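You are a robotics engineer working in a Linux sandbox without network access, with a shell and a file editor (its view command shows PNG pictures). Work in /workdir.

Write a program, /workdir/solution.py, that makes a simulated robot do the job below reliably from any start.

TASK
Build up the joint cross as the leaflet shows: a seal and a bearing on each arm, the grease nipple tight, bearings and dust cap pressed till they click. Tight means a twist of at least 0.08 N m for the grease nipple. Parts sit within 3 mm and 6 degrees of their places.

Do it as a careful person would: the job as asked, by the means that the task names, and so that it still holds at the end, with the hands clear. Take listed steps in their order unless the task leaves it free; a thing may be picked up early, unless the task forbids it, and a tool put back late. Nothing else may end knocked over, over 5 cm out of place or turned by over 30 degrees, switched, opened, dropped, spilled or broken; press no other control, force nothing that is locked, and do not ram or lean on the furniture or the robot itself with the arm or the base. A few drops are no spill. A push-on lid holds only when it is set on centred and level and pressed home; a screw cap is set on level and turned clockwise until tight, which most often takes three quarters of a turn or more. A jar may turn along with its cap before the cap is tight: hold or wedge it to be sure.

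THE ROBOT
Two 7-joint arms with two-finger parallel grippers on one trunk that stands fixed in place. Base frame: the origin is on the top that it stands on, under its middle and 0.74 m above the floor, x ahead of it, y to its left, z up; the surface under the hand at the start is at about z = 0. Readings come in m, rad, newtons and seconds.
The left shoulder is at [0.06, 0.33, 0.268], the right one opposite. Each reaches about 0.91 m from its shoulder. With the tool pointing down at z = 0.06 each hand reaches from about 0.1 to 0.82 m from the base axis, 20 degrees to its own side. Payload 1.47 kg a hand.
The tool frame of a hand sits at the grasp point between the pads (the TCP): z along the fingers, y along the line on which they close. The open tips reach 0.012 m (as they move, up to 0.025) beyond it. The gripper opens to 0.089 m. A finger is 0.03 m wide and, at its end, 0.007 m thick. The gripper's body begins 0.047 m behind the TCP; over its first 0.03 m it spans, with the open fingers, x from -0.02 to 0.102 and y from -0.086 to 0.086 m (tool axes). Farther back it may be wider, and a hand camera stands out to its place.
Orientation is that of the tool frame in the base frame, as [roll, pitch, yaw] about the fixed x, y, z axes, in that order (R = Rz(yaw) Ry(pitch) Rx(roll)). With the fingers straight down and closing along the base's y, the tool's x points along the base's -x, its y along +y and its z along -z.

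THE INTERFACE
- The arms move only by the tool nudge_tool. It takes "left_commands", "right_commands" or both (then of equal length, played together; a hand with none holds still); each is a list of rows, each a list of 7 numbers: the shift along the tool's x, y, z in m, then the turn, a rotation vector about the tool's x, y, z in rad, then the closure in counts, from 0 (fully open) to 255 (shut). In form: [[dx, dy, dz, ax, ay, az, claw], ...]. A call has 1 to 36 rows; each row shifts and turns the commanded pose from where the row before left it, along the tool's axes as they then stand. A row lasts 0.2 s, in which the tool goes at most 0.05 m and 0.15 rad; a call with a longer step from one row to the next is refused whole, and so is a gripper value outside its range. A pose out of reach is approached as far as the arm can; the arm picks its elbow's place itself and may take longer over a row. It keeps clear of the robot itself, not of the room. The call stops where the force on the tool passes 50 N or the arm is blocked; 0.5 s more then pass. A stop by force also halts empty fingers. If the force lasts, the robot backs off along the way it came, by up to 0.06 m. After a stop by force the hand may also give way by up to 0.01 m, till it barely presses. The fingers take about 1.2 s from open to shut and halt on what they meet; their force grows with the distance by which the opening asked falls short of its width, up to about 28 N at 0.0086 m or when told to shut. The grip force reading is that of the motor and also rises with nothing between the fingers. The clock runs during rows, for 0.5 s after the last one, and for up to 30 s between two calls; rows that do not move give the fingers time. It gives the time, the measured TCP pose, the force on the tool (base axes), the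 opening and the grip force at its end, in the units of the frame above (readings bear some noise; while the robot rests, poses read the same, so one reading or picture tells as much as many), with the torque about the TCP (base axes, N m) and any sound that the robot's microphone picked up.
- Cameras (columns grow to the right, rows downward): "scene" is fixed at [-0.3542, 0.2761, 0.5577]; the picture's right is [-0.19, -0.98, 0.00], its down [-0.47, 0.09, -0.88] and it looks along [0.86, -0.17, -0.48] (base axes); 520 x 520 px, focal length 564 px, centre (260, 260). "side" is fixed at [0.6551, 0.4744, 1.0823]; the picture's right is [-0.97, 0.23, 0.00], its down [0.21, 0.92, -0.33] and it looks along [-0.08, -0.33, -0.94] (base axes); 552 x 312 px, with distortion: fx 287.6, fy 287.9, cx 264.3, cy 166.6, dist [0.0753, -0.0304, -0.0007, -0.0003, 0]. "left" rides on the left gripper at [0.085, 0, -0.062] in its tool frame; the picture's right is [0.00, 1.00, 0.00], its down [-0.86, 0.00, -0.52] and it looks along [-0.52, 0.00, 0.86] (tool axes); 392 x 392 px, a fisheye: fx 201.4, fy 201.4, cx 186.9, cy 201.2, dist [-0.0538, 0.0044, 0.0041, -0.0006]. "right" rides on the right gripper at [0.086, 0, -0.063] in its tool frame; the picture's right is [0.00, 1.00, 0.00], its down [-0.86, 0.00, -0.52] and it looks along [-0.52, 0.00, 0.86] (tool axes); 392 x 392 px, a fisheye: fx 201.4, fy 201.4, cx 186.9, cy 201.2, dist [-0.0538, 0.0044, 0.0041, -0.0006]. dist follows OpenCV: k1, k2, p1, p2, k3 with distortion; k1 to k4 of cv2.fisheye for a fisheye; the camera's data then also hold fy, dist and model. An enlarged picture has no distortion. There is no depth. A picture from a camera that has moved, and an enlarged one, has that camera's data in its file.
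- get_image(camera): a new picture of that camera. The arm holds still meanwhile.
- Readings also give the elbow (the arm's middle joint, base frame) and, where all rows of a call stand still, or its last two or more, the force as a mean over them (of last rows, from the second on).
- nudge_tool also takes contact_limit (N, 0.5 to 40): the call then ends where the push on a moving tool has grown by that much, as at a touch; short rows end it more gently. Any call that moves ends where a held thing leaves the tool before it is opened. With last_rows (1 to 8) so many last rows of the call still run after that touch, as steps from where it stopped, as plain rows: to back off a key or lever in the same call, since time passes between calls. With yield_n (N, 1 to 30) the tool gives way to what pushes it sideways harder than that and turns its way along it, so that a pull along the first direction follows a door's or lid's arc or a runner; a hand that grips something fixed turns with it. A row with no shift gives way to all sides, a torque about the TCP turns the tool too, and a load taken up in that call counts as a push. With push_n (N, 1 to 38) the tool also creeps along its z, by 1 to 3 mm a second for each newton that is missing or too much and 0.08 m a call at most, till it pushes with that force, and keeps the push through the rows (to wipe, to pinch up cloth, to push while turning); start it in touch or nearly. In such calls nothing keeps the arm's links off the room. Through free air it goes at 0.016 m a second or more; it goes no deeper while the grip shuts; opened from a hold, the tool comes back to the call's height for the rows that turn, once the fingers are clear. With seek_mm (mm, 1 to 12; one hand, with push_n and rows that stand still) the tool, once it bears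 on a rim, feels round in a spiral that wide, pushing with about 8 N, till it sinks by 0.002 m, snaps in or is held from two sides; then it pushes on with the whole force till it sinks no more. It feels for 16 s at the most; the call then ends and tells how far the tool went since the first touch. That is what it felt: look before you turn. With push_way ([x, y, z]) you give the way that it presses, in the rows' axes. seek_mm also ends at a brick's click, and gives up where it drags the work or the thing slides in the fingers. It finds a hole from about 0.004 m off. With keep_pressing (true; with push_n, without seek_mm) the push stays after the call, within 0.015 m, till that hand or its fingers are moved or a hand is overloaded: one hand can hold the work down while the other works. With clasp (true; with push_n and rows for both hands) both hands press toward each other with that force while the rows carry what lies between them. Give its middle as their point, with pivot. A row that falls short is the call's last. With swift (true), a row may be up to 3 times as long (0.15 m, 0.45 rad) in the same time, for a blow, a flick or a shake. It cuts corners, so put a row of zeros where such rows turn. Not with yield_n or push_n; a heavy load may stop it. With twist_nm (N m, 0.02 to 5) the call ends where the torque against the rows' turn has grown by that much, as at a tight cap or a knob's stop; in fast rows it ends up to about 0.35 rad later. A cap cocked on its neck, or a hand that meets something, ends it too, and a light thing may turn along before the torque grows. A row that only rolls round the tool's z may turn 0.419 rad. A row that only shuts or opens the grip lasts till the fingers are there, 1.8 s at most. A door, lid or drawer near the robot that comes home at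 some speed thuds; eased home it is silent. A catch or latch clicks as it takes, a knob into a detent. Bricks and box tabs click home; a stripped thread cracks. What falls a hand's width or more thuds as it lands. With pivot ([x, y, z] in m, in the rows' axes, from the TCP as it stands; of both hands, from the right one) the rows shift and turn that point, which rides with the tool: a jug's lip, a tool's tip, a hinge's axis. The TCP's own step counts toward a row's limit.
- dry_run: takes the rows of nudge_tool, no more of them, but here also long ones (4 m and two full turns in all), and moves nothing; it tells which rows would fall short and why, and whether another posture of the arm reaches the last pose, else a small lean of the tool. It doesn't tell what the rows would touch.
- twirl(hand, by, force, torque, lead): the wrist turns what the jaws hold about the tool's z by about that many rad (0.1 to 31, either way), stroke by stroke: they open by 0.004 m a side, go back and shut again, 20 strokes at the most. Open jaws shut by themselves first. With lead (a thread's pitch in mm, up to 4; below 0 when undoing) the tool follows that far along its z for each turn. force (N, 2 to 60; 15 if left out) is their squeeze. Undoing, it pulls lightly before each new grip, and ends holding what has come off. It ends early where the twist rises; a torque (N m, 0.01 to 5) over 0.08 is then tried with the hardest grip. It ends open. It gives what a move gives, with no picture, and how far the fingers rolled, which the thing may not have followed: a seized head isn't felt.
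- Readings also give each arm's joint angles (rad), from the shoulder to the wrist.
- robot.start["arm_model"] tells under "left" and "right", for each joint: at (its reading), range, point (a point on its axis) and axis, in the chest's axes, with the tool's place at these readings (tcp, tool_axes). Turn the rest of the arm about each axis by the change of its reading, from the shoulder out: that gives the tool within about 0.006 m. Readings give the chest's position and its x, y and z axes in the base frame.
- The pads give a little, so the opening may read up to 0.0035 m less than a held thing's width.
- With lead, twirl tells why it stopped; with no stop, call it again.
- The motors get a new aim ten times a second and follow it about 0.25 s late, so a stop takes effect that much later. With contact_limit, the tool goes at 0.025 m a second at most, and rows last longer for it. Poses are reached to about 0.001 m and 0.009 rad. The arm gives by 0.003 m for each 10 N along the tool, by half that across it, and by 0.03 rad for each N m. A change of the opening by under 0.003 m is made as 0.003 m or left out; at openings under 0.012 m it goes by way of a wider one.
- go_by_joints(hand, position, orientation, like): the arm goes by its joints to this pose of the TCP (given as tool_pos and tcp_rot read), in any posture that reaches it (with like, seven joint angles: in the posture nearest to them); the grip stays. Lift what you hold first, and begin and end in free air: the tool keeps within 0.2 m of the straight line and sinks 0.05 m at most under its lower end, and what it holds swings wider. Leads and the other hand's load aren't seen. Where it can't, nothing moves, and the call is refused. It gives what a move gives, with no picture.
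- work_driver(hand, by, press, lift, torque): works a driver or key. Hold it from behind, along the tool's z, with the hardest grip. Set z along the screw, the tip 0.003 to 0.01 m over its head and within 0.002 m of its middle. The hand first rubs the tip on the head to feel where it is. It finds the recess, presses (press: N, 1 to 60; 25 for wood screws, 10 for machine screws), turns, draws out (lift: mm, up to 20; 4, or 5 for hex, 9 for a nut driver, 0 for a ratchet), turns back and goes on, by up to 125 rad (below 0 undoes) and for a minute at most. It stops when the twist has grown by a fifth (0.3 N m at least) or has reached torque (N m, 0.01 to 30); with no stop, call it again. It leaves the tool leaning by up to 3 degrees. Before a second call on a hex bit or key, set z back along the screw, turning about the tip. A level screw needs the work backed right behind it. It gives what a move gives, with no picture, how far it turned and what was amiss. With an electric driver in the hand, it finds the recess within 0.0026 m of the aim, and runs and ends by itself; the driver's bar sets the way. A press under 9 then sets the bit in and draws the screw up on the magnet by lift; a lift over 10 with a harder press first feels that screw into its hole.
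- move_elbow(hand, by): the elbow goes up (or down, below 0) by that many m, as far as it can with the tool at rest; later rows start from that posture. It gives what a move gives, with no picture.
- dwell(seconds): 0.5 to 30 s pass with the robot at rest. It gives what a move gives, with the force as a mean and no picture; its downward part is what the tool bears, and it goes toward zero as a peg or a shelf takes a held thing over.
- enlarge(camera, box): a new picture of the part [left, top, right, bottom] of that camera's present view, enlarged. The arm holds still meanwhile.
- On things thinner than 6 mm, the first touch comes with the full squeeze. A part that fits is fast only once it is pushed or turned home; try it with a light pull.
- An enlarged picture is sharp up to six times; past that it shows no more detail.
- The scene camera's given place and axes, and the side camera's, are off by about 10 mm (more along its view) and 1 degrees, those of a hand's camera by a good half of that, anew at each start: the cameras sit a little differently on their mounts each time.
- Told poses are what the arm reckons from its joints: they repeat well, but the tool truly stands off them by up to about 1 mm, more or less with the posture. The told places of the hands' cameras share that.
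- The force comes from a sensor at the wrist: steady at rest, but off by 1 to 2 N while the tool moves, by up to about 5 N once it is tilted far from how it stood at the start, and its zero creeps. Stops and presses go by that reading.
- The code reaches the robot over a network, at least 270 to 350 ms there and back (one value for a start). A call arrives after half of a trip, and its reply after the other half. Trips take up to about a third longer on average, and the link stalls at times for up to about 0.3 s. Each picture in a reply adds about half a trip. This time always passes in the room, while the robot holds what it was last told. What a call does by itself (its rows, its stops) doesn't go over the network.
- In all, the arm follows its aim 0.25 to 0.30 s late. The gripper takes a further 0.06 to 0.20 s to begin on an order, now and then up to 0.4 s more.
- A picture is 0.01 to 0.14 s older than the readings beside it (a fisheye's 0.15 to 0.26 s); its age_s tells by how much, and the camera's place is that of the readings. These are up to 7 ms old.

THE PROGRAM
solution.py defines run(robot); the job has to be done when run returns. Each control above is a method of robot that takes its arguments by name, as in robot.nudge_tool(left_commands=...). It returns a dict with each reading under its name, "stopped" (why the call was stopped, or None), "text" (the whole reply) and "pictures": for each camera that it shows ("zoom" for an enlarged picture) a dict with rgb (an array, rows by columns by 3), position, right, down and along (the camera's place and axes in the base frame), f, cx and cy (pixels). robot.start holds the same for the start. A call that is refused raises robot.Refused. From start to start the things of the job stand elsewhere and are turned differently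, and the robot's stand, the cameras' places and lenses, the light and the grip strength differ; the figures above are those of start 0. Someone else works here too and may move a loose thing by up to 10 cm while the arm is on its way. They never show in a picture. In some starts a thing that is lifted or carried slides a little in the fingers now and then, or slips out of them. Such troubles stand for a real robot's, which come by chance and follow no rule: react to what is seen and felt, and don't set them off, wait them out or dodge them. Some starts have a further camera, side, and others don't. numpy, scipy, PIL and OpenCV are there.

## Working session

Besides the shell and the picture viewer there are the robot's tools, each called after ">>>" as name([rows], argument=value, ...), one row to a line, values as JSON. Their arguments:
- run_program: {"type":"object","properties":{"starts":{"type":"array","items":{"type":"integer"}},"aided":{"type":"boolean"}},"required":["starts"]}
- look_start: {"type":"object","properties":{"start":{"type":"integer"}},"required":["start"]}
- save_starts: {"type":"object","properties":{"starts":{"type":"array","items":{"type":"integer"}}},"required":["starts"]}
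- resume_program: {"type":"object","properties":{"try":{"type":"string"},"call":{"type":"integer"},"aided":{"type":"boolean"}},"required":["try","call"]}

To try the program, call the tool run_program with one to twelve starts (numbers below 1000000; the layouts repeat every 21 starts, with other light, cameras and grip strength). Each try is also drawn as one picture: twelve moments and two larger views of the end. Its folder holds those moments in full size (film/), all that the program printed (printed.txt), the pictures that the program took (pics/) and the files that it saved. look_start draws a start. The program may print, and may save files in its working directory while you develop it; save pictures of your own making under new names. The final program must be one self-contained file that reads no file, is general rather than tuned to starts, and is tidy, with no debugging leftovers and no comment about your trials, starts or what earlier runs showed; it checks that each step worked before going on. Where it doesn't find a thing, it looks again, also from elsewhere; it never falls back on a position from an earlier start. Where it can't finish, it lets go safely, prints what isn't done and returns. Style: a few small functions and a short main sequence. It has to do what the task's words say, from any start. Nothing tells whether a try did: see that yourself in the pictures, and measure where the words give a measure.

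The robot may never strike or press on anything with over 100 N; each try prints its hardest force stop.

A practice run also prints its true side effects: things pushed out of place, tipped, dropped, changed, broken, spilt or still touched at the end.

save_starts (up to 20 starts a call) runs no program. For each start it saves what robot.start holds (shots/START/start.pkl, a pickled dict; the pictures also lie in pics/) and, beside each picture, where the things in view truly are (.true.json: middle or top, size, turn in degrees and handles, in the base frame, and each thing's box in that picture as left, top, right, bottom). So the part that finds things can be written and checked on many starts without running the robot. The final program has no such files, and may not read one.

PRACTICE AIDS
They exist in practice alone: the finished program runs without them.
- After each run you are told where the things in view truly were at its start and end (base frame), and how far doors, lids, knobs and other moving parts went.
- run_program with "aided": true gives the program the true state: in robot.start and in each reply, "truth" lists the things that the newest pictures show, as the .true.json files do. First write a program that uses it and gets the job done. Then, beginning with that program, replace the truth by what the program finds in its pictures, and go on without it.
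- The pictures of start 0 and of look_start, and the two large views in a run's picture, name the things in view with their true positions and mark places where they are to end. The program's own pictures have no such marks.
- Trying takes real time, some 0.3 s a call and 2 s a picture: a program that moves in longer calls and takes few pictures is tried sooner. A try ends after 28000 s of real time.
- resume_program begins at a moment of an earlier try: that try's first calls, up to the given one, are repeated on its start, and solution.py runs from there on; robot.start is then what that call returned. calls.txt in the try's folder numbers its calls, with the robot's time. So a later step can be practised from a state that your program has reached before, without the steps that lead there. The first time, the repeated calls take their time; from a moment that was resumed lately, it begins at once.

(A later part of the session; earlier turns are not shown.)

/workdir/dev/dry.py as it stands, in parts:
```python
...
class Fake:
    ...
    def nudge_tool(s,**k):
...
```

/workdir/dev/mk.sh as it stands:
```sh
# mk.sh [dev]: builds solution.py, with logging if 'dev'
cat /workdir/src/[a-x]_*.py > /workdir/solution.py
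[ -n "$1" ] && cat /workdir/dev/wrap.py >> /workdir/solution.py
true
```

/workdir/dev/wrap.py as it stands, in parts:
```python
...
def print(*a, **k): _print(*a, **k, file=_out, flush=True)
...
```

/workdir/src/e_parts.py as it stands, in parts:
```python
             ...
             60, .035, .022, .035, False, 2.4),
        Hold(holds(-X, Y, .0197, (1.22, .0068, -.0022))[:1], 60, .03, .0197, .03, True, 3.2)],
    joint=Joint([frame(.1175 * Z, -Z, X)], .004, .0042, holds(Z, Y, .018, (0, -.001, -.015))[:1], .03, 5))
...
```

```bash
cut -c1-260 /tmp/a.txt /tmp/b.txt
```

```text
104 t22 calls 521 low 0.031 Ls0/0>0 Ls0/45>0 Ls0/15 OUT[-0.53 -0.45  0.    3.05  0.36  0.71 -2.37]>0 Ls0/29>0 Lb0/0>0 Lb0/22>22 Lb0/15>0 Lb0/0>0 Lg3/31>31 Rg0/5>84 twirl36 Rd0/22>22
20 t18 calls 506 low 0.040 Ls0/0>0 Ls0/45>0 Ls0/15 OUT[-0.53 -0.45  0.    3.05  0.36  0.71 -2.37]>0 Ls0/29>0 Lb0/0>0 Lb0/22>22 Lb0/15>0 Lb0/0>0 Lg3/22>22 Lg0/5>84 twirl36 Ld0/22>22
41 t20 calls 518 low 0.040 Ls0/0>0 Ls0/45>0 Ls0/15 OUT[-0.53 -0.45  0.    3.05  0.36  0.71 -2.37]>0 Ls0/29>0 Lb0/0>0 Lb0/22>22 Lb0/15>0 Lb0/0>0 Lg3/22>22 Rg0/5>84 twirl36 Rd0/22>22
62 t22 calls 522 low 0.039 Ls0/0>0 Ls0/45>0 Ls0/15 OUT[-0.53 -0.45  0.    3.05  0.36  0.71 -2.37]>0 Ls0/29>0 Lb0/14>0 Lb0/22>22 Lb0/0>0 Lb0/0>0 Lg3/31>31 Rg0/5>84 twirl36 Rd0/22>22
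83 t18 calls 507 low 0.040 Ls0/0>0 Ls0/45>0 Ls0/15>0 Ls0/29>0 Lb0/0>0 Lb0/22>22 Lb0/15>0 Lb0/0>0 Lg3/22>22 Lg0/5>84 twirl36 Ld0/22>22
the grease nipple cannot be held for fitting
the grease nipple cannot be held for fitting
the grease nipple cannot be held for fitting
the grease nipple cannot be held for fitting
the grease nipple cannot be held for fitting
the grease nipple cannot be held for fitting
the grease nipple cannot be held for fitting
Stopped: the grease nipple could not be fitted
Not done: 1 x grease nipple
Not done: 1 x dust cap
85 t91 calls 1125 low -0.025 Rg2/5>5 Ls2/29>29 Ls0/0>0 Ls2/29>29 Ls0/0>0 Ls0/15>29 Ls0/45>14 Rb0/30>0 Rb0/0>15 Rb0/0>30 Rb0/27>49 Rg1/0>0 Rg1/0>0 Rg1/0>0 Rg1/0>0 Rg1/0>0 Rg2/5>5 Rg1/0>0 Rg1/0>0 Rg2/0>0 Rg1/0>0 Rg1/0>0 Rg1/11>11 Rg1/0>0 Rg1/0>0 Rg2/0>0 Rg1/0>0 
no hand can get at the grease nipple
no hand can get at the grease nipple
no hand can get at the grease nipple
no hand can get at the grease nipple
no hand can get at the grease nipple
no hand can get at the grease nipple
no hand can get at the grease nipple
Stopped: the grease nipple could not be fitted
Not done: 1 x grease nipple
Not done: 1 x dust cap
106 t32 calls 563 low -0.007 Ls2/29>29 Ls0/0>0 Ls2/29>29 Ls0/0>30 Ls0/0>15 Ls0/45>0 Rb0/30>0 Lb0/37>27 Lb0/15>29 Rb0/15>29
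the grease nipple cannot be held for fitting
the grease nipple cannot be held for fitting
the grease nipple cannot be held for fitting
the grease nipple cannot be held for fitting
the grease nipple cannot be held for fitting
the grease nipple cannot be held for fitting
the grease nipple cannot be held for fitting
Stopped: the grease nipple could not be fitted
Not done: 1 x grease nipple
Not done: 1 x dust cap
1 t94 calls 1130 low -0.012 Rg2/31>31 Ls2/29>29 Ls0/0>0 Ls2/29>29 Ls0/0>30 Ls0/0>15 Ls0/45>14 Rb0/30>0 Lb0/15>0 Lb0/27>27 Rb0/30>29 Rg1/0>0 Rg1/0>0 Rg1/0>0 Rg1/0>0 Rg1/0>0 Rg1/0>0 Rg2/0>0 Rg1/0>0 Rg1/0>0 Rg1/0>0 Rg2/5>5 Rg1/0>0 Rg1/0>0 Rg1/0>0 Rg2/0>0 Rg1/11>1
the grease nipple cannot be held for fitting
the grease nipple cannot be held for fitting
the grease nipple cannot be held for fitting
the grease nipple cannot be held for fitting
the grease nipple cannot be held for fitting
the grease nipple cannot be held for fitting
the grease nipple cannot be held for fitting
Stopped: the grease nipple could not be fitted
Not done: 1 x grease nipple
Not done: 1 x dust cap
22 t112 calls 1099 low -0.024 Rg2/31>31 Ls2/29>41 Ls0/0>0 Ls2/29>29 Ls0/0>30 Ls0/0>0 Ls0/45>14 Rb0/30>0 Rb0/0>0 Rb0/27>27 Rb0/27>49 Rg1/0>0 Rg1/0>0 Rg1/0>0 Rg1/0>0 Rg1/0>0 Rg1/0>0 Rg1/0>0 Rg1/0>0 Rg1/0>0 Rg2/0>0 Rg2/5>5 Rg2/5>5 Rg2/0>0 Rg1/0>0 Rg2/0>0 Rg2/5>5 
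the left arm finds no way
the left arm finds no way
the left arm finds no way
the left arm finds no way
the left arm finds no way
the left arm finds no way
the left arm finds no way
the left arm finds no way
the left arm finds no way
the left arm finds no way
the left arm finds no way
the left arm finds no way
Stopped: the bearing could not be fitted
the left arm finds no way
the left arm finds no way
the left arm finds no way
Not done: 1 x bearing
Not done: 1 x grease nipple
Not done: 1 x dust cap
43 t305 calls 545 low -0.048 Rg3/40>40 Ls2/29>41 Ls0/0>0 Ls2/29>29 Ls0/0>29 Ls0/0>0 Ls0/45>14 Lb0/45>45 Lb0/0>15 Lb0/27>27 Lb1/40>40
no hand can get at the grease nipple
no hand can get at the grease nipple
no hand can get at the grease nipple
no hand can get at the grease nipple
no hand can get at the grease nipple
no hand can get at the grease nipple
no hand can get at the grease nipple
Stopped: the grease nipple could not be fitted
Not done: 1 x grease nipple
Not done: 1 x dust cap
64 t38 calls 578 low 0.019 Ls2/29>29 Ls0/0>0 Ls2/29>29 Ls0/0>14 Ls0/0>0 Ls0/45>14 Lb0/45>45 Lb0/0>15 Rb0/0>30 Rb0/15>14
```

```bash
cd /workdir && export OMP_NUM_THREADS=1; sed -i 's/(1.22, .0068, -.0022))\[:1\]/(1.15, .0068, -.003))[:1]/' src/e_parts.py && diff -r src src_bak10; (timeout 500 python dev/dry.py 106 64 43 > /tmp/a.txt 2>&1 &  timeout 500 python dev/dry.py 85 1 22 104 > /tmp/b.txt 2>&1; wait); cat /tmp/a.txt /tmp/b.txt | uniq -c | cut -c1-260
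```

```text
diff -r src/e_parts.py src_bak10/e_parts.py
186c186
<         Hold(holds(-X, Y, .0197, (1.15, .0068, -.003))[:1], 60, .03, .0197, .03, True, 3.2)],
---
>         Hold(holds(-X, Y, .0197, (1.15, .0068, -.0008))[:1], 60, .03, .0197, .03, True, 3.2)],
      7 no hand can get at the grease nipple
      1 Stopped: the grease nipple could not be fitted
      1 Not done: 1 x grease nipple
      1 Not done: 1 x dust cap
      1 106 t37 calls 563 low -0.007 Ls2/29>29 Ls0/0>0 Ls2/29>29 Ls0/0>30 Ls0/0>15 Ls0/45>0 Rb0/30>0 Lb0/37>27 Lb0/15>29 Rb0/15>29
      7 no hand can get at the grease nipple
      1 Stopped: the grease nipple could not be fitted
      1 Not done: 1 x grease nipple
      1 Not done: 1 x dust cap
      1 64 t35 calls 578 low 0.019 Ls2/29>29 Ls0/0>0 Ls2/29>29 Ls0/0>14 Ls0/0>0 Ls0/45>14 Lb0/45>45 Lb0/0>15 Rb0/0>30 Rb0/15>14
     12 the left arm finds no way
      1 Stopped: the bearing could not be fitted
      3 the left arm finds no way
      1 Not done: 1 x bearing
      1 Not done: 1 x grease nipple
      1 Not done: 1 x dust cap
      1 43 t301 calls 545 low -0.048 Rg3/40>40 Ls2/29>41 Ls0/0>0 Ls2/29>29 Ls0/0>29 Ls0/0>0 Ls0/45>14 Lb0/45>45 Lb0/0>15 Lb0/27>27 Lb1/40>40
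      1 85 t32 calls 663 low -0.025 Rg2/5>5 Ls2/29>29 Ls0/0>0 Ls2/29>29 Ls0/0>0 Ls0/15>29 Ls0/45>14 Rb0/30>0 Rb0/0>15 Rb0/0>30 Rb0/27>49 Lg4/65>24 twirl14 Ld0/22>22
      1 1 t28 calls 675 low -0.012 Rg2/31>31 Ls2/29>29 Ls0/0>0 Ls2/29>29 Ls0/0>30 Ls0/0>15 Ls0/45>14 Rb0/30>0 Lb0/15>0 Lb0/27>27 Rb0/30>29 Rg4/65>24 twirl14 Rd0/0>0
      1 22 t33 calls 670 low -0.024 Rg3/31>31 Ls2/29>41 Ls0/0>0 Ls2/29>29 Ls0/0>30 Ls0/0>0 Ls0/45>14 Rb0/30>0 Rb0/0>0 Rb0/27>27 Rb0/27>49 Rg4/65>24 twirl10 Rd0/0>0
      1 104 t24 calls 539 low 0.038 Ls0/0>0 Ls0/45>0 Ls0/15 OUT[-0.53 -0.45  0.    3.05  0.36  0.71 -2.37]>0 Ls0/29>0 Lb0/0>0 Lb0/22>22 Lb0/15>0 Lb0/0>0 Lg3/48>48 Lg4/65>24 twirl36 Ld0/22>22
```

```bash
cd /workdir && grep -E "^\[|no hand|finds no" runs/033_start106/log.txt | grep -E "nipple|drag|no hand|finds" | cut -c1-150; ls -d runs/*start43 runs/*start64; sed -n '41,52p' dev/dry.py | cut -c1-260; sh dev/mk.sh dev
```

```text
[42 t86] take right grease nipple hold 3 tilt 31 aside 0.00
[64 t126] drag grease nipple at [0.1837 0.0227 0.0085] by [-0.0554  0.023   0.    ]
[93 t188] take right grease nipple hold 0 tilt 5 aside 0.00
[404 t724] drag cradle at [0.5011 0.1501 0.    ] by [-0.0246  0.0918  0.    ]
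[587 t1058] mount ==== grease nipple
[601 t1080] take left grease nipple hold 4 tilt 65 aside 0.00
[682 t1319] drag cradle at [0.486 0.244 0.   ] by [ 0.0136 -0.0845  0.    ]
runs/030_start43
runs/031_start43
runs/031_start64
        se=[np.array(u['centre']) for u in th if u['name']=='red seal']
        return min(spins(T,180),key=lambda T:min(norm(carry(T,SLOTS['seal'][0][None,:3,3])[0]-u) for u in se))
    if kind is CAP: return frame([*t['centre'][:2],.0335],-Z,X)
    return frame([*t['centre'][:2],{'seal':.037,'bearing':.0378,'grease nipple':.0085}[kind.name]],heading(a-np.pi/2),Z)
fit=lambda model,T,*a,**k:(T,np.eye(4),1)
best_fit=lambda model,g,*a,**k:(g[0],1)
Job.track=lambda *a:True
def _seek(job,thing): job.watch(job.arm,job.cross.pose[:3,3],.42,shun=[job.arm.pose]); thing.pose=true_pose(S,thing.kind)
Job.seek=_seek
View.tinted=lambda s,c:s
Job.inspect=lambda job,part,*a:True
turned_over=lambda *a:False
```

>>> run_program(starts=[106,64,43,85])

```text
start 106: the program ran to its end; ended at 1345 s after 761 calls; force stops 0; side effects: none; picture: runs/049_start106/film.png
truly, at the start (base frame, m): red seal middle [0.555, 0.19, 0.037], turned 174.0 degrees; red seal middle [0.456, 0.201, 0.037], turned 174.0 degrees; red seal middle [0.806, -0.019, 0.037], turned 175.0 degrees; red seal middle [0.706, -0.01, 0.037], turned 175.0 degrees; needle bearing middle [0.547, 0.116, 0.038], turned 174.0 degrees; needle bearing middle [0.448, 0.127, 0.038], turned 174.0 degrees; needle bearing middle [0.799, -0.094, 0.038], turned 175.0 degrees; needle bearing middle [0.7, -0.085, 0.038], turned 175.0 degrees; grease nipple middle [0.18, 0.023, 0.009], turned 39.0 degrees; yellow dust cap middle [0.047, 0.11, 0.034], turned -67.0 degrees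; leaflet middle [0.531, -0.037, 0.08], turned -86.0 degrees; bearing cradle middle [0.501, 0.156, 0.008], turned 174.0 degrees; nipple holder middle [0.069, 0.119, 0.017], turned -157.0 degrees
truly, at the end (base frame, m): red seal middle [0.234, 0.081, 0.077], turned 45.0 degrees; red seal middle [0.234, 0.009, 0.077], turned 135.0 degrees; red seal middle [0.306, 0.081, 0.078], turned -45.0 degrees; red seal middle [0.306, 0.009, 0.077], turned -135.0 degrees; needle bearing middle [0.22, 0.095, 0.078], turned 45.0 degrees; needle bearing middle [0.22, -0.005, 0.078], turned 135.0 degrees; needle bearing middle [0.32, 0.095, 0.078], turned -45.0 degrees; needle bearing middle [0.32, -0.005, 0.078], turned -135.0 degrees; grease nipple middle [0.27, 0.045, 0.119], turned -172.0 degrees; yellow dust cap middle [0.27, 0.045, 0.131], turned -17.0 degrees

start 64: the program ran to its end; ended at 1436 s after 828 calls; force stops 1, the hardest at 50 N; side effects: none; picture: runs/049_start64/film.png
truly, at the start (base frame, m): red seal middle [0.555, 0.19, 0.037], turned 174.0 degrees; red seal middle [0.456, 0.201, 0.037], turned 174.0 degrees; red seal middle [0.806, -0.019, 0.037], turned 175.0 degrees; red seal middle [0.706, -0.01, 0.037], turned 175.0 degrees; needle bearing middle [0.547, 0.116, 0.038], turned 174.0 degrees; needle bearing middle [0.448, 0.127, 0.038], turned 174.0 degrees; needle bearing middle [0.799, -0.094, 0.038], turned 175.0 degrees; needle bearing middle [0.7, -0.085, 0.038], turned 175.0 degrees; grease nipple middle [0.18, 0.023, 0.009], turned 39.0 degrees; yellow dust cap middle [0.047, 0.11, 0.034], turned -67.0 degrees; leaflet middle [0.531, -0.037, 0.08], turned -86.0 degrees; bearing cradle middle [0.501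, 0.156, 0.008], turned 174.0 degrees
truly, at the end (base frame, m): red seal middle [0.234, 0.081, 0.077], turned -135.0 degrees; red seal middle [0.234, 0.009, 0.078], turned 135.0 degrees; red seal middle [0.306, 0.081, 0.077], turned -45.0 degrees; red seal middle [0.306, 0.009, 0.078], turned -135.0 degrees; needle bearing middle [0.22, 0.095, 0.078], turned 45.0 degrees; needle bearing middle [0.22, -0.005, 0.078], turned 135.0 degrees; needle bearing middle [0.32, -0.005, 0.078], turned -135.0 degrees; needle bearing middle [0.32, 0.095, 0.078], turned -45.0 degrees; grease nipple middle [0.27, 0.045, 0.119], turned -109.0 degrees; yellow dust cap middle [0.27, 0.045, 0.131], turned -105.0 degrees

start 43: the program ran to its end; ended at 1402 s after 771 calls; force stops 1, the hardest at 50 N; side effects: none; picture: runs/049_start43/film.png
truly, at the start (base frame, m): red seal middle [0.555, 0.19, 0.037], turned 174.0 degrees; red seal middle [0.456, 0.201, 0.037], turned 174.0 degrees; red seal middle [0.806, -0.019, 0.037], turned 175.0 degrees; red seal middle [0.706, -0.01, 0.037], turned 175.0 degrees; needle bearing middle [0.547, 0.116, 0.038], turned 174.0 degrees; needle bearing middle [0.448, 0.127, 0.038], turned 174.0 degrees; needle bearing middle [0.799, -0.094, 0.038], turned 175.0 degrees; needle bearing middle [0.7, -0.085, 0.038], turned 175.0 degrees; grease nipple middle [0.18, 0.023, 0.009], turned 39.0 degrees; yellow dust cap middle [0.047, 0.11, 0.034], turned -67.0 degrees; leaflet middle [0.531, -0.037, 0.08], turned -86.0 degrees; bearing cradle middle [0.501, 0.156, 0.008], turned 174.0 degrees
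truly, at the end (base frame, m): red seal middle [0.234, 0.081, 0.077], turned 45.0 degrees; red seal middle [0.234, 0.009, 0.078], turned 135.0 degrees; red seal middle [0.306, 0.081, 0.078], turned -45.0 degrees; red seal middle [0.306, 0.009, 0.077], turned -135.0 degrees; needle bearing middle [0.22, 0.095, 0.078], turned 45.0 degrees; needle bearing middle [0.22, -0.005, 0.078], turned 135.0 degrees; needle bearing middle [0.32, 0.095, 0.078], turned -45.0 degrees; needle bearing middle [0.32, -0.005, 0.078], turned -135.0 degrees; grease nipple middle [0.27, 0.045, 0.119], turned -138.0 degrees; yellow dust cap middle [0.27, 0.045, 0.131], turned -16.0 degrees

start 85: the program ran to its end; ended at 1497 s after 806 calls; force stops 0; side effects: none; picture: runs/049_start85/film.png
truly, at the start (base frame, m): red seal middle [0.555, 0.19, 0.037], turned 174.0 degrees; red seal middle [0.456, 0.201, 0.037], turned 174.0 degrees; red seal middle [0.806, -0.019, 0.037], turned 175.0 degrees; red seal middle [0.706, -0.01, 0.037], turned 175.0 degrees; needle bearing middle [0.547, 0.116, 0.038], turned 174.0 degrees; needle bearing middle [0.448, 0.127, 0.038], turned 174.0 degrees; needle bearing middle [0.799, -0.094, 0.038], turned 175.0 degrees; needle bearing middle [0.7, -0.085, 0.038], turned 175.0 degrees; grease nipple middle [0.18, 0.023, 0.009], turned 39.0 degrees; yellow dust cap middle [0.047, 0.11, 0.034], turned -67.0 degrees; bearing cradle middle [0.501, 0.156, 0.008], turned 174.0 degrees; leaflet middle [0.531, -0.037, 0.08], turned -86.0 degrees
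truly, at the end (base frame, m): red seal middle [0.306, 0.009, 0.077], turned -135.0 degrees; red seal middle [0.234, 0.009, 0.078], turned 135.0 degrees; red seal middle [0.306, 0.081, 0.078], turned -45.0 degrees; red seal middle [0.234, 0.081, 0.077], turned 45.0 degrees; needle bearing middle [0.22, -0.005, 0.078], turned 135.0 degrees; needle bearing middle [0.22, 0.095, 0.078], turned -135.0 degrees; needle bearing middle [0.32, 0.095, 0.078], turned -45.0 degrees; needle bearing middle [0.32, -0.005, 0.078], turned -135.0 degrees; grease nipple middle [0.27, 0.045, 0.119], turned -82.0 degrees; yellow dust cap middle [0.27, 0.045, 0.131], turned -11.0 degrees
```

```bash
cd /workdir && for s in 64 43 85 106; do echo == $s; grep -E "^\[|^[a-zA-Z]|call .*(50|passed|blocked|left the)|feel short" runs/049_start$s/log.txt | grep -v -E "mount ====|put_on w|push_home|screw_tight" | grep -v "changed by as much" | sed -E 's/ aside 0.00//; s/ x -?0\.[0-9]+$//' | cut -c1-135 | awk '{printf "%s ; ", $0} END{print ""}' | sed -E 's/ t[0-9]+\]/]/g; s/take //g'; done
```

```text
== 64
[25] clear_away ==== ; [43] right grease nipple hold 3 tilt 40 ; [48] set_down w 0.0224 ; [92] left seal hold 2 tilt 29 ; [98] set_down w 0.0084 ; [140] left seal hold 0 tilt 0 ; [199] left seal hold 2 tilt 29 ;    call 201 nudge_tool   p [0.5335 0.217  0.0502] F [1.5, 0.6, -0.8] w 0.0204 ; [204] set_down w 0.0080 ; [237] left seal hold 0 tilt 0 ;    call 244 nudge_tool row 6 (left hand): the held thing left the to  p [ 0.2189 -0.1338  0.0992] F [0.1, -0.1, -0.2] w 0.0 ; the seal cannot be carried on ; [244] recover !!!! ; [266] left seal hold 2 tilt 22 ; [271] set_down w 0.0088 ; [307] left seal hold 0 tilt 0 ; [378] left seal hold 0 tilt 14 ; [444] left seal hold 0 tilt 45 ; [505] drag cradle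 at [0.5012 0.1497 0.    ] by [-0.0246  0.0918  0.    ] ;    call 512 nudge_tool   p [0.5064 0.2005 0.0586] F [1.5, 0.3, -0.7] w 0.0 ; [528] left bearing hold 0 tilt 45 ;    call 558 nudge_tool row 1 (left hand): passed its limit at 50 N (  p [ 0.2154 -0.0097  0.0936] F [2.5, 1.6, -5.6] w 0.0604 ; [586] left bearing hold 0 tilt 0 ; [639] right bearing hold 0 tilt 0 ; [682] right bearing hold 0 tilt 15 ; [730] right grease nipple hold 0 tilt 5 ;    feel short 2.2 felt [-1.6 -1.9  5.7] ; [779] right dust cap hold 0 tilt 0 ;    feel short 2.3 felt [-1.8 -3.1 10.1] ; [800] drag cradle at [0.486  0.2474 0.    ] by [ 0.0137 -0.0879  0.    ] ;    call 818 nudge_tool   p [0.5022 0.2063 0.0357] F [-2.7, 4.0, 19.4] w 0.0 ; END calls 828 t 1435.8 cpu 73 ; 
== 43
[25] clear_away ==== ; [44] drag grease nipple at [0.1793 0.0232 0.0085] by [-0.0554  0.023   0.    ] ; [73] right grease nipple hold 2 tilt 0 ; [80] set_down w 0.0288 ; [131] left seal hold 2 tilt 29 ; [138] set_down w 0.0085 ; [175] left seal hold 0 tilt 0 ; [226] left seal hold 2 tilt 29 ; [231] set_down w 0.0088 ; [263] left seal hold 0 tilt 0 ; [318] left seal hold 0 tilt 14 ; [384] left seal hold 0 tilt 45 ; [445] drag cradle at [0.5011 0.1488 0.    ] by [-0.0246  0.0918  0.    ] ;    call 452 nudge_tool   p [0.5062 0.2007 0.0581] F [0.4, 1.0, -0.9] w 0.0 ; [470] left bearing hold 0 tilt 45 ;    call 504 nudge_tool row 4 (left hand): passed its limit at 50 N (  p [ 0.2125 -0.0128  0.0938] F [0.6, 1.1, -4.2] w 0.0605 ; [531] left bearing hold 0 tilt 0 ; [580] left bearing hold 0 tilt 27 ; [624] left bearing hold 0 tilt 37 ; [678] left grease nipple hold 4 tilt 65 ;    feel short 3.0 felt [0.2 0.6 6.9] ; [727] left dust cap hold 0 tilt 41 ;    feel short 2.6 felt [-2.9  0.4 12. ] ; [750] drag cradle at [0.4864 0.2487 0.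    ] by [ 0.0132 -0.0899  0.    ] ;    call 761 nudge_tool   p [0.5001 0.2041 0.0354] F [-0.4, 6.8, 14.9] w 0.0 ; END calls 771 t 1401.4 cpu 70 ; 
== 85
[28] clear_away ==== ; [46] right grease nipple hold 3 tilt 40 ; [51] set_down w 0.0224 ; [94] left seal hold 2 tilt 29 ; [99] set_down w 0.0083 ; [139] left seal hold 0 tilt 0 ; [195] left seal hold 2 tilt 29 ; [200] set_down w 0.0080 ; [234] left seal hold 0 tilt 0 ; [288] left seal hold 0 tilt 0 ; [355] left seal hold 0 tilt 45 ; [412] drag cradle at [0.5019 0.1554 0.    ] by [-0.0246  0.0918  0.    ] ;    call 418 nudge_tool   p [0.5055 0.1986 0.0563] F [-1.4, -0.7, 0.1] w 0.0 ; [437] left bearing hold 0 tilt 45 ; the bearing did not get to its place ; [457] recover !!!! ; [459] set_down w 0.0597 ; the bearing is not in the fingers as it should be ; [466] set_down w 0.0597 ; the bearing is not in the fingers as it should be ; [471] set_down w 0.0597 ; [516] left bearing hold 0 tilt 44 ; [567] left bearing hold 0 tilt 0 ; [610] left bearing hold 0 tilt 15 ; [659] right bearing hold 0 tilt 15 ; [706] left grease nipple hold 4 tilt 65 ;    feel short 2.8 felt [-1.2  1.9  5.6] ; [757] left dust cap hold 0 tilt 41 ;    feel short 2.3 felt [-3.6  3.1 13.6] ; [782] drag cradle at [0.4854 0.2454 0.    ] by [ 0.0149 -0.081   0.    ] ;    call 796 nudge_tool   p [0.5041 0.2115 0.0355] F [-2.0, 2.3, 14.8] w 0.0 ; END calls 806 t 1497.0 cpu 80 ; 
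== 106
[25] clear_away ==== ; [42] right grease nipple hold 3 tilt 40 ; [49] set_down w 0.0225 ; [94] left seal hold 2 tilt 29 ; [101] set_down w 0.0081 ; [134] left seal hold 0 tilt 0 ; [187] left seal hold 2 tilt 29 ; [192] set_down w 0.0087 ; [224] left seal hold 0 tilt 0 ;    call 228 nudge_tool   p [ 0.1741 -0.1113  0.0508] F [-0.1, -0.1, -0.5] w 0.0297 ; [284] left seal hold 0 tilt 15 ; [351] left seal hold 0 tilt 45 ; [414] drag cradle at [0.5006 0.1554 0.    ] by [-0.0246  0.0918  0.    ] ;    call 421 nudge_tool   p [0.5055 0.2066 0.0571] F [0.1, 0.1, -0.7] w 0.0 ; [441] left bearing hold 0 tilt 22 ;    call 445 nudge_tool   p [0.4345 0.211  0.0503] F [0.2, -0.1, -0.7] w 0.0765 ; [448] set_down w 0.0603 ; [485] left bearing hold 0 tilt 14 ;    call 508 nudge_tool  {'heard': 'snap'} p [ 0.2217 -0.0031  0.0928] F [-16.0, -13.5, -4.6] w 0.06 ; [519] left bearing hold 0 tilt 27 ;    call 522 nudge_tool   p [0.5395 0.2128 0.0506] F [-0.2, -0.5, -1.2] w 0.0756 ; [574] left bearing hold 0 tilt 27 ; [620] left bearing hold 0 tilt 37 ; [663] left grease nipple hold 0 tilt 5 ;    call 665 nudge_tool   p [0.2594 0.2506 0.0282] F [-0.1, -0.3, -0.9] w 0.03 ;    feel short 2.0 felt [-0.6  2.   6.1] ; [713] left dust cap hold 0 tilt 41 ;    feel short 2.9 felt [-4.   1.9 15.2] ; [736] drag cradle at [0.4862 0.2444 0.    ] by [ 0.013  -0.0801  0.    ] ; END calls 761 t 1344.6 cpu 68 ; 
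```

View /workdir/runs/049_start85/film.png

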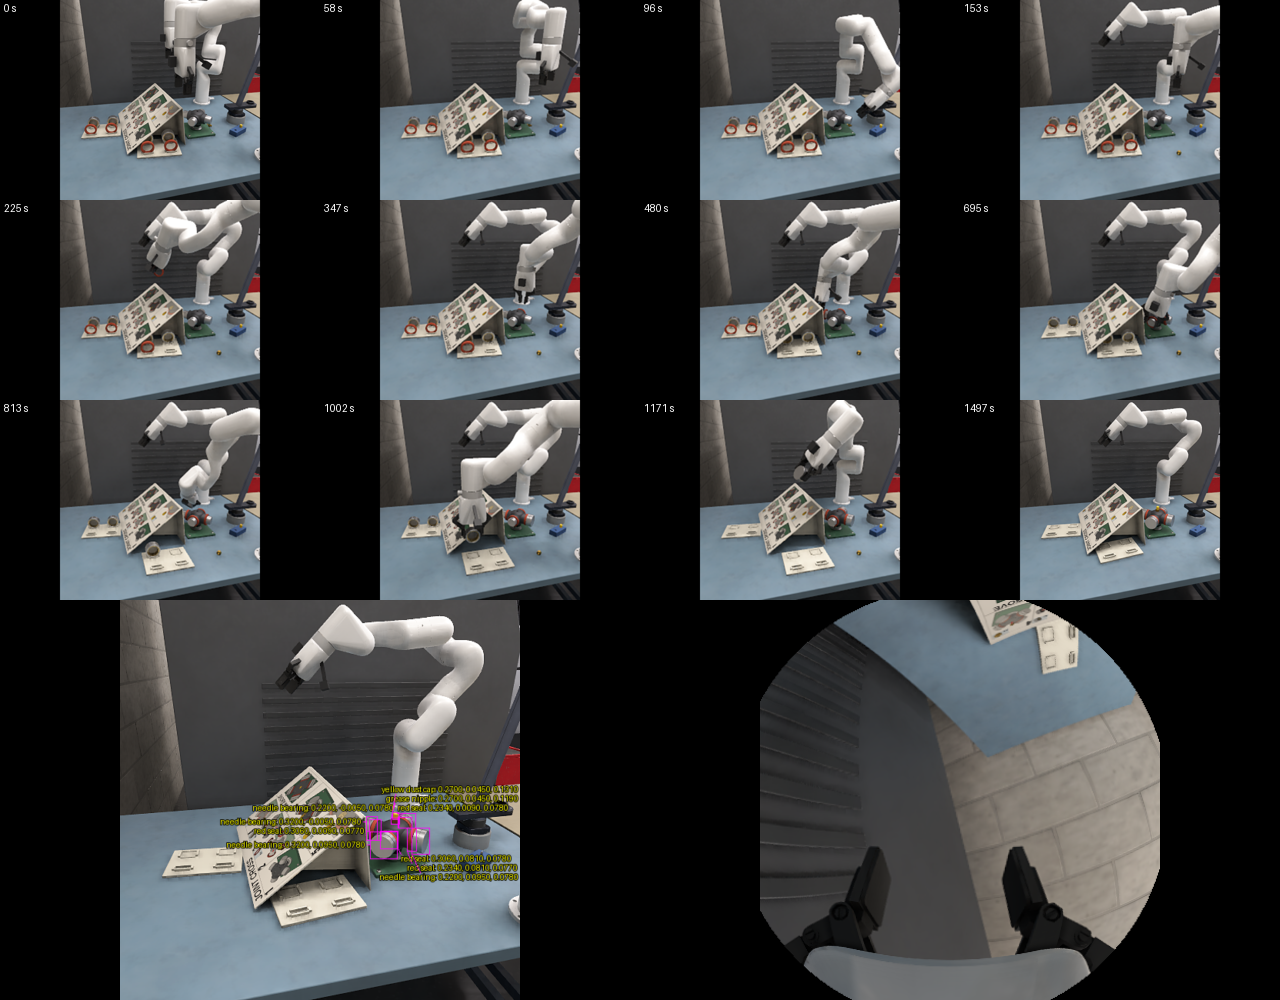

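```bash
cd /workdir && grep -A22 "^\[470" runs/049_start43/log.txt | cut -c1-215; echo; grep -A12 "^\[528" runs/049_start64/log.txt | cut -c1-215; echo; grep -A16 "^\[437" runs/049_start85/log.txt | cut -c1-215; sed -n 496,510p runs/049_start43/calls.txt | tr '\n' ';'; grep -l "passed its limit" runs/0[34]*/log.txt
```

```text
[470 t802] take left bearing hold 0 tilt 45 aside 0.00 x -0.006
   call 472 nudge_tool   p [0.4379 0.2161 0.0511] F [0.2, 1.0, -0.8] w 0.076
[475 t816] put_on w 0.0605
   #44 measure_held bearing found 0.93 at [ 0.1994 -0.0268  0.0789] moved [-0.3  0.3  0.5] turn [ 0.001  0.001 -0.002] 
   #45 put_on cross found 0.50 at [0.2695 0.0457 0.    ] moved [-0.2  0.7  0. ] turn [0. 0. 0.] 
   call 504 nudge_tool row 4 (left hand): passed its limit at 50 N (  p [ 0.2125 -0.0128  0.0938] F [0.6, 1.1, -4.2] w 0.0605
   #46 measure_held bearing found 0.82 at [ 0.209  -0.0159  0.0794] moved [ 0.1 -0.   0.2] turn [ 0.002  0.08  -0.003] 
   #47 put_on cross found 0.00 at [0.2697 0.045  0.    ] moved [0. 0. 0.] turn [0. 0. 0.] 
   call 518 nudge_tool  {'heard': 'snap'} p [ 0.2233 -0.0013  0.0926] F [-14.0, -17.4, -4.3] w 0.0605
   #48 seen_on bearing found 0.78 at [ 0.2204 -0.0043  0.0781] moved [ 0.1 -0.7  0.3] turn [-0.007 -0.002 -0.   ] 
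[522 t881] mount ==== bearing
   spot cradle 0.73 [0.485 0.25  0.   ] x [1.  0.1 0. ] z [0. 0. 1.]
   #49 track cradle found 0.61 at [0.4864 0.2487 0.    ] moved [-0.1 -0.8  0. ] turn [ 0.    0.   -0.01] 
   #50 track cradle found 0.61 at [0.4864 0.2487 0.    ] moved [-0.1 -0.8  0. ] turn [ 0.    0.   -0.01] 
   #51 sight bearing found 0.80 at [0.5376 0.2164 0.0378] moved [-0.7 -0.3  0. ] turn [ 0.     0.    -0.009] 
[531 t895] take left bearing hold 0 tilt 0 aside 0.00 x 0.000
   call 535 nudge_tool   p [0.5368 0.2164 0.0514] F [0.6, 1.1, -0.7] w 0.076
[538 t912] put_on w 0.0605
   #52 measure_held bearing found 0.91 at [0.1964 0.1165 0.0783] moved [-0.4  0.2 -0.2] turn [-0.    -0.01  -0.003] 
   #53 put_on cross found 0.00 at [0.2697 0.045  0.    ] moved [0. 0. 0.] turn [0. 0. 0.] 
   call 570 nudge_tool  {'heard': 'snap'} p [0.2185 0.0914 0.0917] F [-15.4, 14.7, -0.1] w 0.0605
   #54 seen_on bearing found 0.93 at [0.2201 0.0945 0.0782] moved [ 0.2 -0.7 -0.1] turn [-0.006 -0.003 -0.   ] 
[574 t962] mount ==== bearing

[528 t854] take left bearing hold 0 tilt 45 aside 0.00 x -0.006
   call 532 nudge_tool   p [0.4365 0.2158 0.0525] F [1.9, 0.5, -0.7] w 0.0764
[535 t871] put_on w 0.0604
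   #48 measure_held bearing found 0.79 at [ 0.1987 -0.0271  0.0778] moved [-1.2 -0.1  0.8] turn [ 0.001  0.    -0.001] 
   #49 put_on cross found 0.45 at [0.2703 0.045  0.    ] moved [0.4 0.1 0. ] turn [ 0.  0. -0.] 
   call 558 nudge_tool row 1 (left hand): passed its limit at 50 N (  p [ 0.2154 -0.0097  0.0936] F [2.5, 1.6, -5.6] w 0.0604
   #50 measure_held bearing found 0.82 at [ 0.199  -0.0261  0.0781] moved [-0.9 -0.   0.2] turn [ 0.     0.028 -0.   ] 
   #51 put_on cross found 0.44 at [0.2702 0.0452 0.    ] moved [0.3 0.2 0. ] turn [ 0.  0. -0.] 
   call 573 nudge_tool  {'heard': 'snap'} p [ 0.2241 -0.0012  0.094 ] F [-10.6, -12.9, -4.0] w 0.0604
   #52 seen_on bearing found 0.79 at [ 0.2211 -0.0045  0.078 ] moved [-0.   0.3  0.5] turn [ 0.001 -0.004  0.   ] 
[577 t928] mount ==== bearing
   spot cradle 0.71 [0.484 0.249 0.   ] x [-1.   -0.06  0.  ] z [0. 0. 1.]
   #53 track cradle found 0.57 at [0.486  0.2474 0.    ] moved [-0.7 -0.7  0. ] turn [ 0.     0.    -0.002] 

[437 t761] take left bearing hold 0 tilt 45 aside 0.00 x -0.006
   call 439 nudge_tool   p [0.437  0.2144 0.0518] F [-1.7, -0.8, -0.7] w 0.0757
[442 t774] put_on w 0.0600
   call 457 nudge_tool row 14 (left hand): changed by as much as was  p [ 0.2016 -0.0237  0.0938] F [-1.7, -0.8, -3.6] w 0.0597
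the bearing did not get to its place
[457 t798] recover !!!!
   call 459 nudge_tool   p [ 0.2234 -0.0012  0.1286] F [-6.2, -6.0, -3.9] w 0.0597
[459 t802] set_down w 0.0597
   #38 measure_held bearing found 0.33 at [ 0.2185 -0.184   0.0568] moved [-2.7  0.   2.8] turn [-0.001 -0.004  0.001] 
the bearing is not in the fingers as it should be
   call 466 nudge_tool   p [ 0.2383 -0.1447  0.1067] F [-1.9, -0.8, -4.0] w 0.0597
[466 t816] set_down w 0.0597
   #39 measure_held bearing found 0.30 at [ 0.2178 -0.1844  0.0562] moved [-2.2 -0.   3.3] turn [-0.001  0.041  0.001] 
the bearing is not in the fingers as it should be
   call 471 nudge_tool   p [ 0.2379 -0.1453  0.1066] F [-1.8, -0.8, -3.9] w 0.0597
[471 t827] set_down w 0.0597
[497 t865] mount ==== bearing
496 846.4 s nudge_tool;497 847.6 s nudge_tool;498 848.6 s nudge_tool;499 849.8 s nudge_tool;500 850.9 s nudge_tool;501 852.0 s nudge_tool;502 853.1 s nudge_tool;503 854.2 s nudge_tool;504 855.8 s nudge_tool;505 856.1 s enlarge;506 858.6 s nudge_tool;507 860.1 s nudge_tool;508 861.6 s nudge_tool;509 862.9 s nudge_tool;510 864.2 s nudge_tool;runs/036_start72/log.txt
runs/037_start87/log.txt
runs/049_start43/log.txt
runs/049_start64/log.txt
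```

```bash
cd /workdir && cat > solution.py <<'E'
import numpy as np
from scipy.spatial.transform import Rotation
def run(robot):
    s = r = robot.start
    def show(r): print(r['left_tool_pos'], r['left_tcp_rot'], 'F', r['left_wrist_force'], 'q', r['left_joint angles'], 'el', r['left_elbow'], r['stopped'], [l for l in r['text'].split('\n') if 'reach' in l or 'slow' in l or 'limit' in l])
    show(s); print('right', s['right_tool_pos'], s['right_elbow'])
    R = Rotation.from_euler('xyz', s['left_tcp_rot']).as_matrix()
    for k in range(6):
        r = robot.nudge_tool(left_commands=[[*(R.T @ [-.003,-.003,0]).tolist(),0,0,0,255]]); show(r)
E
grep -n -A45 "^def clearance" src/b_kinematics.py; grep -n -A32 "^def ways" src/b_kinematics.py
```

```text
70:def clearance(side, q, hand, solids):
71-    """For each row of angles, the least gaps round the arm, the hand's body, and the fingers with their load.
72-
73-    The arm's gap also counts how far the wrist keeps ahead of the first joint's axis, where postures flip.
74-    """
75-    middles, radii = arm_balls(side, q, hand)
76-    link = np.repeat(np.arange(7), [len(balls) for balls in LINK_BALLS + [hand]])
77-    bulky = (radii > .017) & (np.arange(len(radii)) >= COLUMN)
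78-    gaps = np.minimum(distance(solids, middles, .1), middles[..., 2]) - radii
79-    i, j = np.nonzero(bulky & (link >= 5) & (link - link[:, None] >= 3) & (radii[:, None] > .017))
80-    own = norm(middles[:, i] - middles[:, j], axis=2) - radii[i] - radii[j]
81-    facing, wrist = np.atleast_2d(q)[:, [0, 2]].sum(1), link_poses(q)[4][:, :3, 3] - SHOULDER
82-    ahead = wrist[:, 0] * np.cos(facing) + wrist[:, 1] * np.sin(facing) - .1
83-    arm = np.c_[gaps[:, bulky & (link < 6)], own, ahead].min(1)
84-    return np.c_[arm, gaps[:, bulky & (link == 6)].min(1), gaps[:, radii <= .017].min(1)]
85-
86-
87-def reach(side, goals, q, rounds=18):
88-    """Joint angles near q for each goal, with the elbow's joint kept, and whether they reach it."""
89-    goals, q, free = MIRROR[side] @ goals @ MIRROR[side], np.array(q, float), [0, 1, 3, 4, 5]
90-    for step in range(rounds + 1):
91-        T = link_poses(q)
92-        place, way = T[-1][:, :3, 3], T[-1][:, :3, 2]
93-        miss = np.c_[goals[:, :3, 3] - place, .25 * (goals[:, :3, 2] - way)]
94-        if step == rounds:
95-            break
96-        axes = np.stack([T[j][:, :3, 2] * SENSE[j] for j in free], 1)
97-        levers = place[:, None] - np.stack([T[j][:, :3, 3] for j in free], 1)
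98-        J = np.concatenate([np.cross(axes, levers), .25 * np.cross(axes, way[:, None])], 2)
99-        move = np.linalg.solve(J @ J.transpose(0, 2, 1) + 1e-4 * np.eye(5), J @ miss[..., None])[..., 0]
100-        q[:, free] += move / np.maximum(1, 2 * np.abs(move).max(1, keepdims=True))
101-        q[:, :6] = np.clip(q[:, :6], LOWEST[:6], HIGHEST[:6])
102-    across = np.einsum('ni,nij->jn', goals[:, :3, 0], T[-1][:, :3, :2])
103-    q[:, 6] = (q[:, 6] + np.arctan2(across[1], across[0]) + np.pi) % (2 * np.pi) - np.pi
104-    return q, (norm(miss, axis=1) < 5e-4) & (np.abs(q[:, 6]) < HIGHEST[6])
105-
106-
107-def postures(side, goals):
108-    """Many postures for each goal: the goals' indices and the joint angles."""
109-    wrists = (0, 1.3), (1.5, 1.3), (-1.5, 1.3), (0, -.5)
110-    shapes = np.array([(elbow, *wrist) for elbow in (0, -.35, .35, -.75, .75) for wrist in wrists])
111-    index = np.repeat(np.arange(len(goals)), len(shapes))
112-    wrist = carry(MIRROR[side], goals[index, :3, 3] - .2 * goals[index, :3, 2]) - SHOULDER
113-    far = np.hypot(wrist[:, 0], wrist[:, 1])
114-    elbow, roll, bend = np.tile(shapes, (len(goals), 1)).T
115-    seeds = np.c_[np.arctan2(wrist[:, 1], wrist[:, 0]) - elbow, 2 * far - .7, elbow, 3.2 - 3 * far, roll, bend, 0 * far]
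163:def ways(side, paths, hand, solids):
164-    """Postures in which an arm can follow each path (a row of poses): index, first angles, cost."""
165-    paths, least, ample = np.array(paths), np.array([.01, .003, .0004]), np.array([.04, .015, .004])
166-    middles = carry(paths, hand[:, :3])
167-    index = np.nonzero((np.minimum(distance(solids, middles, .05), middles[..., 2]) > hand[:, 3]).all((1, 2)))[0]
168-    if not len(index):
169-        return index, np.zeros((0, 7)), np.zeros(0)
170-    which, q = postures(side, paths[index, -1])
171-    index, gaps, strain = index[which], np.tile(ample, (len(q), 1)), np.zeros(len(q))
172-    for goals in paths.transpose(1, 0, 2, 3)[::-1]:
173-        if len(q):
174-            new, ok = reach(side, goals[index], q, rounds=7)
175-            gaps = np.minimum(gaps, clearance(side, new, hand, solids))
176-            to_limit = np.minimum(new - LOWEST, HIGHEST - new).min(1)
177-            cramps = np.c_[.8 - new[:, 3], .35 - np.abs(new[:, 5]), .6 - 3 * to_limit]
178-            strain = np.maximum(strain, np.maximum(cramps, 0).sum(1))
179-            ok &= (np.abs(new - q).max(1) < .9) & (gaps > least).all(1)
180-            index, q, gaps, strain = index[ok], new[ok], gaps[ok], strain[ok]
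181-    oddness = .4 * np.abs(q[:, 2]) + .1 * np.abs(q[:, 4]) + .3 * (q[:, 5] < 0)
182-    return index, q, (1 - gaps / ample) @ [2, .8, .8] + strain + oddness
```

>>> resume_program(try="049_start43", call=503)

```text
start 43: the program ran to its end; ended at 861 s after 6 calls; force stops 0; side effects: cross bearing is still touched; picture: runs/050_start43/film.png
truly, at the start (base frame, m): red seal middle [0.555, 0.19, 0.037], turned 174.0 degrees; red seal middle [0.456, 0.201, 0.037], turned 174.0 degrees; red seal middle [0.806, -0.019, 0.037], turned 175.0 degrees; red seal middle [0.706, -0.01, 0.037], turned 175.0 degrees; needle bearing middle [0.547, 0.116, 0.038], turned 174.0 degrees; needle bearing middle [0.448, 0.127, 0.038], turned 174.0 degrees; needle bearing middle [0.799, -0.094, 0.038], turned 175.0 degrees; needle bearing middle [0.7, -0.085, 0.038], turned 175.0 degrees; grease nipple middle [0.18, 0.023, 0.009], turned 39.0 degrees; yellow dust cap middle [0.047, 0.11, 0.034], turned -67.0 degrees; leaflet middle [0.531, -0.037, 0.08], turned -86.0 degrees; bearing cradle middle [0.501, 0.156, 0.008], turned 174.0 degrees
truly, at the end (base frame, m): red seal middle [0.234, 0.081, 0.077], turned 45.0 degrees; red seal middle [0.234, 0.009, 0.078], turned 135.0 degrees; red seal middle [0.306, 0.081, 0.078], turned -45.0 degrees; red seal middle [0.306, 0.009, 0.077], turned -135.0 degrees; needle bearing middle [0.538, 0.217, 0.038], turned -177.0 degrees; needle bearing middle [0.199, -0.03, 0.08], turned 135.0 degrees; needle bearing middle [0.799, -0.094, 0.038], turned 175.0 degrees; needle bearing middle [0.7, -0.085, 0.038], turned 175.0 degrees; grease nipple middle [0.246, 0.25, 0.009], turned 134.0 degrees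; yellow dust cap middle [0.047, 0.11, 0.034], turned -67.0 degrees; nipple holder middle [0.069, 0.119, 0.017], turned -157.0 degrees; leaflet middle [0.531, -0.037, 0.08], turned -86.0 degrees; bearing cradle middle [0.487, 0.249, 0.008], turned -177.0 degrees
[0.2139, -0.0113, 0.0934] [3.141, -0.789, -2.361] F [-9.0, -4.4, 5.2] q [0.764, 0.014, 0.014, 2.58, 1.086, 0.93, -2.435] el [0.1, 0.2899, 0.5599] None []
right [0.4811, -0.3547, 0.4332] [-0.088, -0.3069, 0.5249]
[0.214, -0.0116, 0.0937] [-3.14, -0.793, -2.354] F [-3.6, 8.4, 8.1] q [0.763, 0.012, 0.014, 2.581, 1.094, 0.93, -2.435] el [0.1, 0.2911, 0.5602] None []
[0.2128, -0.0137, 0.0945] [3.141, -0.799, -2.354] F [-3.6, 7.9, 8.0] q [0.764, 0.016, 0.016, 2.58, 1.1, 0.934, -2.436] el [0.1, 0.2898, 0.5598] None []
[0.2123, -0.0165, 0.0944] [-3.14, -0.8, -2.344] F [0.9, 8.2, 8.1] q [0.768, 0.016, 0.021, 2.58, 1.114, 0.925, -2.433] el [0.1, 0.2898, 0.5598] None []
[0.2086, -0.0204, 0.0946] [-3.14, -0.801, -2.351] F [0.6, 5.0, 6.3] q [0.775, 0.019, 0.03, 2.576, 1.121, 0.923, -2.433] el [0.1, 0.2882, 0.5602] None []
[0.2055, -0.0234, 0.0949] [-3.14, -0.803, -2.353] F [2.2, 5.6, 4.9] q [0.782, 0.019, 0.037, 2.576, 1.129, 0.918, -2.429] el [0.1, 0.2882, 0.5602] None []
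[0.202, -0.0266, 0.0945] [-3.14, -0.799, -2.356] F [0.8, 4.9, 6.3] q [0.789, 0.019, 0.045, 2.576, 1.138, 0.908, -2.424] el [0.0989, 0.2871, 0.56] None []
```

```bash
cd /workdir && cat > solution.py <<'E'
def run(robot):
    r = robot.start
    print(r['left_tool_pos'], r['left_tcp_rot'], 'F', r['left_wrist_force'], 'q', r['left_joint angles'], 'el', r['left_elbow'], r['stopped'])
E
```

```text
(no output)
```

>>> resume_program(try="049_start43", call=504)

```text
start 43: the program ran to its end; ended at 856 s after 0 calls; force stops 1, the hardest at 50 N; side effects: cross bearing is still touched; picture: runs/051_start43/film.png
truly, at the start (base frame, m): red seal middle [0.555, 0.19, 0.037], turned 174.0 degrees; red seal middle [0.456, 0.201, 0.037], turned 174.0 degrees; red seal middle [0.806, -0.019, 0.037], turned 175.0 degrees; red seal middle [0.706, -0.01, 0.037], turned 175.0 degrees; needle bearing middle [0.547, 0.116, 0.038], turned 174.0 degrees; needle bearing middle [0.448, 0.127, 0.038], turned 174.0 degrees; needle bearing middle [0.799, -0.094, 0.038], turned 175.0 degrees; needle bearing middle [0.7, -0.085, 0.038], turned 175.0 degrees; grease nipple middle [0.18, 0.023, 0.009], turned 39.0 degrees; yellow dust cap middle [0.047, 0.11, 0.034], turned -67.0 degrees; leaflet middle [0.531, -0.037, 0.08], turned -86.0 degrees; bearing cradle middle [0.501, 0.156, 0.008], turned 174.0 degrees
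truly, at the end (base frame, m): red seal middle [0.234, 0.081, 0.077], turned 45.0 degrees; red seal middle [0.234, 0.009, 0.078], turned 135.0 degrees; red seal middle [0.306, 0.081, 0.078], turned -45.0 degrees; red seal middle [0.306, 0.009, 0.077], turned -135.0 degrees; needle bearing middle [0.538, 0.217, 0.038], turned -177.0 degrees; needle bearing middle [0.209, -0.017, 0.08], turned 135.0 degrees; needle bearing middle [0.799, -0.094, 0.038], turned 175.0 degrees; needle bearing middle [0.7, -0.085, 0.038], turned 175.0 degrees; grease nipple middle [0.246, 0.25, 0.009], turned 134.0 degrees; yellow dust cap middle [0.047, 0.11, 0.034], turned -67.0 degrees; nipple holder middle [0.069, 0.119, 0.017], turned -157.0 degrees; leaflet middle [0.531, -0.037, 0.08], turned -86.0 degrees; bearing cradle middle [0.487, 0.249, 0.008], turned -177.0 degrees
[0.2127, -0.0127, 0.0936] [3.141, -0.791, -2.356] F [0.6, 1.1, -4.2] q [0.766, 0.012, 0.017, 2.581, 1.094, 0.927, -2.433] el [0.1, 0.2899, 0.5599] stopped in row 4 (left hand): the force on the tool passed its limit at 50 N (the readings are from after the stop); the commanded pose is now the measured one
```

>>> resume_program(try="049_start85", call=457)

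```text
start 85: the program ran to its end; ended at 798 s after 0 calls; force stops 0; side effects: cross bearing is still touched; picture: runs/052_start85/film.png
truly, at the start (base frame, m): red seal middle [0.555, 0.19, 0.037], turned 174.0 degrees; red seal middle [0.456, 0.201, 0.037], turned 174.0 degrees; red seal middle [0.806, -0.019, 0.037], turned 175.0 degrees; red seal middle [0.706, -0.01, 0.037], turned 175.0 degrees; needle bearing middle [0.547, 0.116, 0.038], turned 174.0 degrees; needle bearing middle [0.448, 0.127, 0.038], turned 174.0 degrees; needle bearing middle [0.799, -0.094, 0.038], turned 175.0 degrees; needle bearing middle [0.7, -0.085, 0.038], turned 175.0 degrees; grease nipple middle [0.18, 0.023, 0.009], turned 39.0 degrees; yellow dust cap middle [0.047, 0.11, 0.034], turned -67.0 degrees; bearing cradle middle [0.501, 0.156, 0.008], turned 174.0 degrees; leaflet middle [0.531, -0.037, 0.08], turned -86.0 degrees
truly, at the end (base frame, m): red seal middle [0.306, 0.009, 0.077], turned -135.0 degrees; red seal middle [0.234, 0.009, 0.078], turned 135.0 degrees; red seal middle [0.306, 0.081, 0.078], turned -45.0 degrees; red seal middle [0.234, 0.081, 0.077], turned 45.0 degrees; needle bearing middle [0.537, 0.211, 0.038], turned -180.0 degrees; needle bearing middle [0.2, -0.026, 0.077], turned 135.0 degrees; needle bearing middle [0.799, -0.094, 0.038], turned 175.0 degrees; needle bearing middle [0.7, -0.085, 0.038], turned 175.0 degrees; grease nipple middle [0.258, 0.258, 0.009], turned 135.0 degrees; yellow dust cap middle [0.047, 0.11, 0.034], turned -67.0 degrees; nipple holder middle [0.069, 0.119, 0.017], turned -157.0 degrees; leaflet middle [0.531, -0.037, 0.08], turned -86.0 degrees; bearing cradle middle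 [0.486, 0.246, 0.008], turned -179.0 degrees
[0.2015, -0.0237, 0.094] [-3.135, -0.791, -2.358] F [-1.7, -0.8, -3.6] q [0.785, 0.009, 0.051, 2.587, 1.136, 0.897, -2.426] el [0.0971, 0.289, 0.5609] stopped in row 14 (left hand): the force on the tool changed by as much as was asked; the commanded pose now lies on the row's line, as far along as the tool got
```

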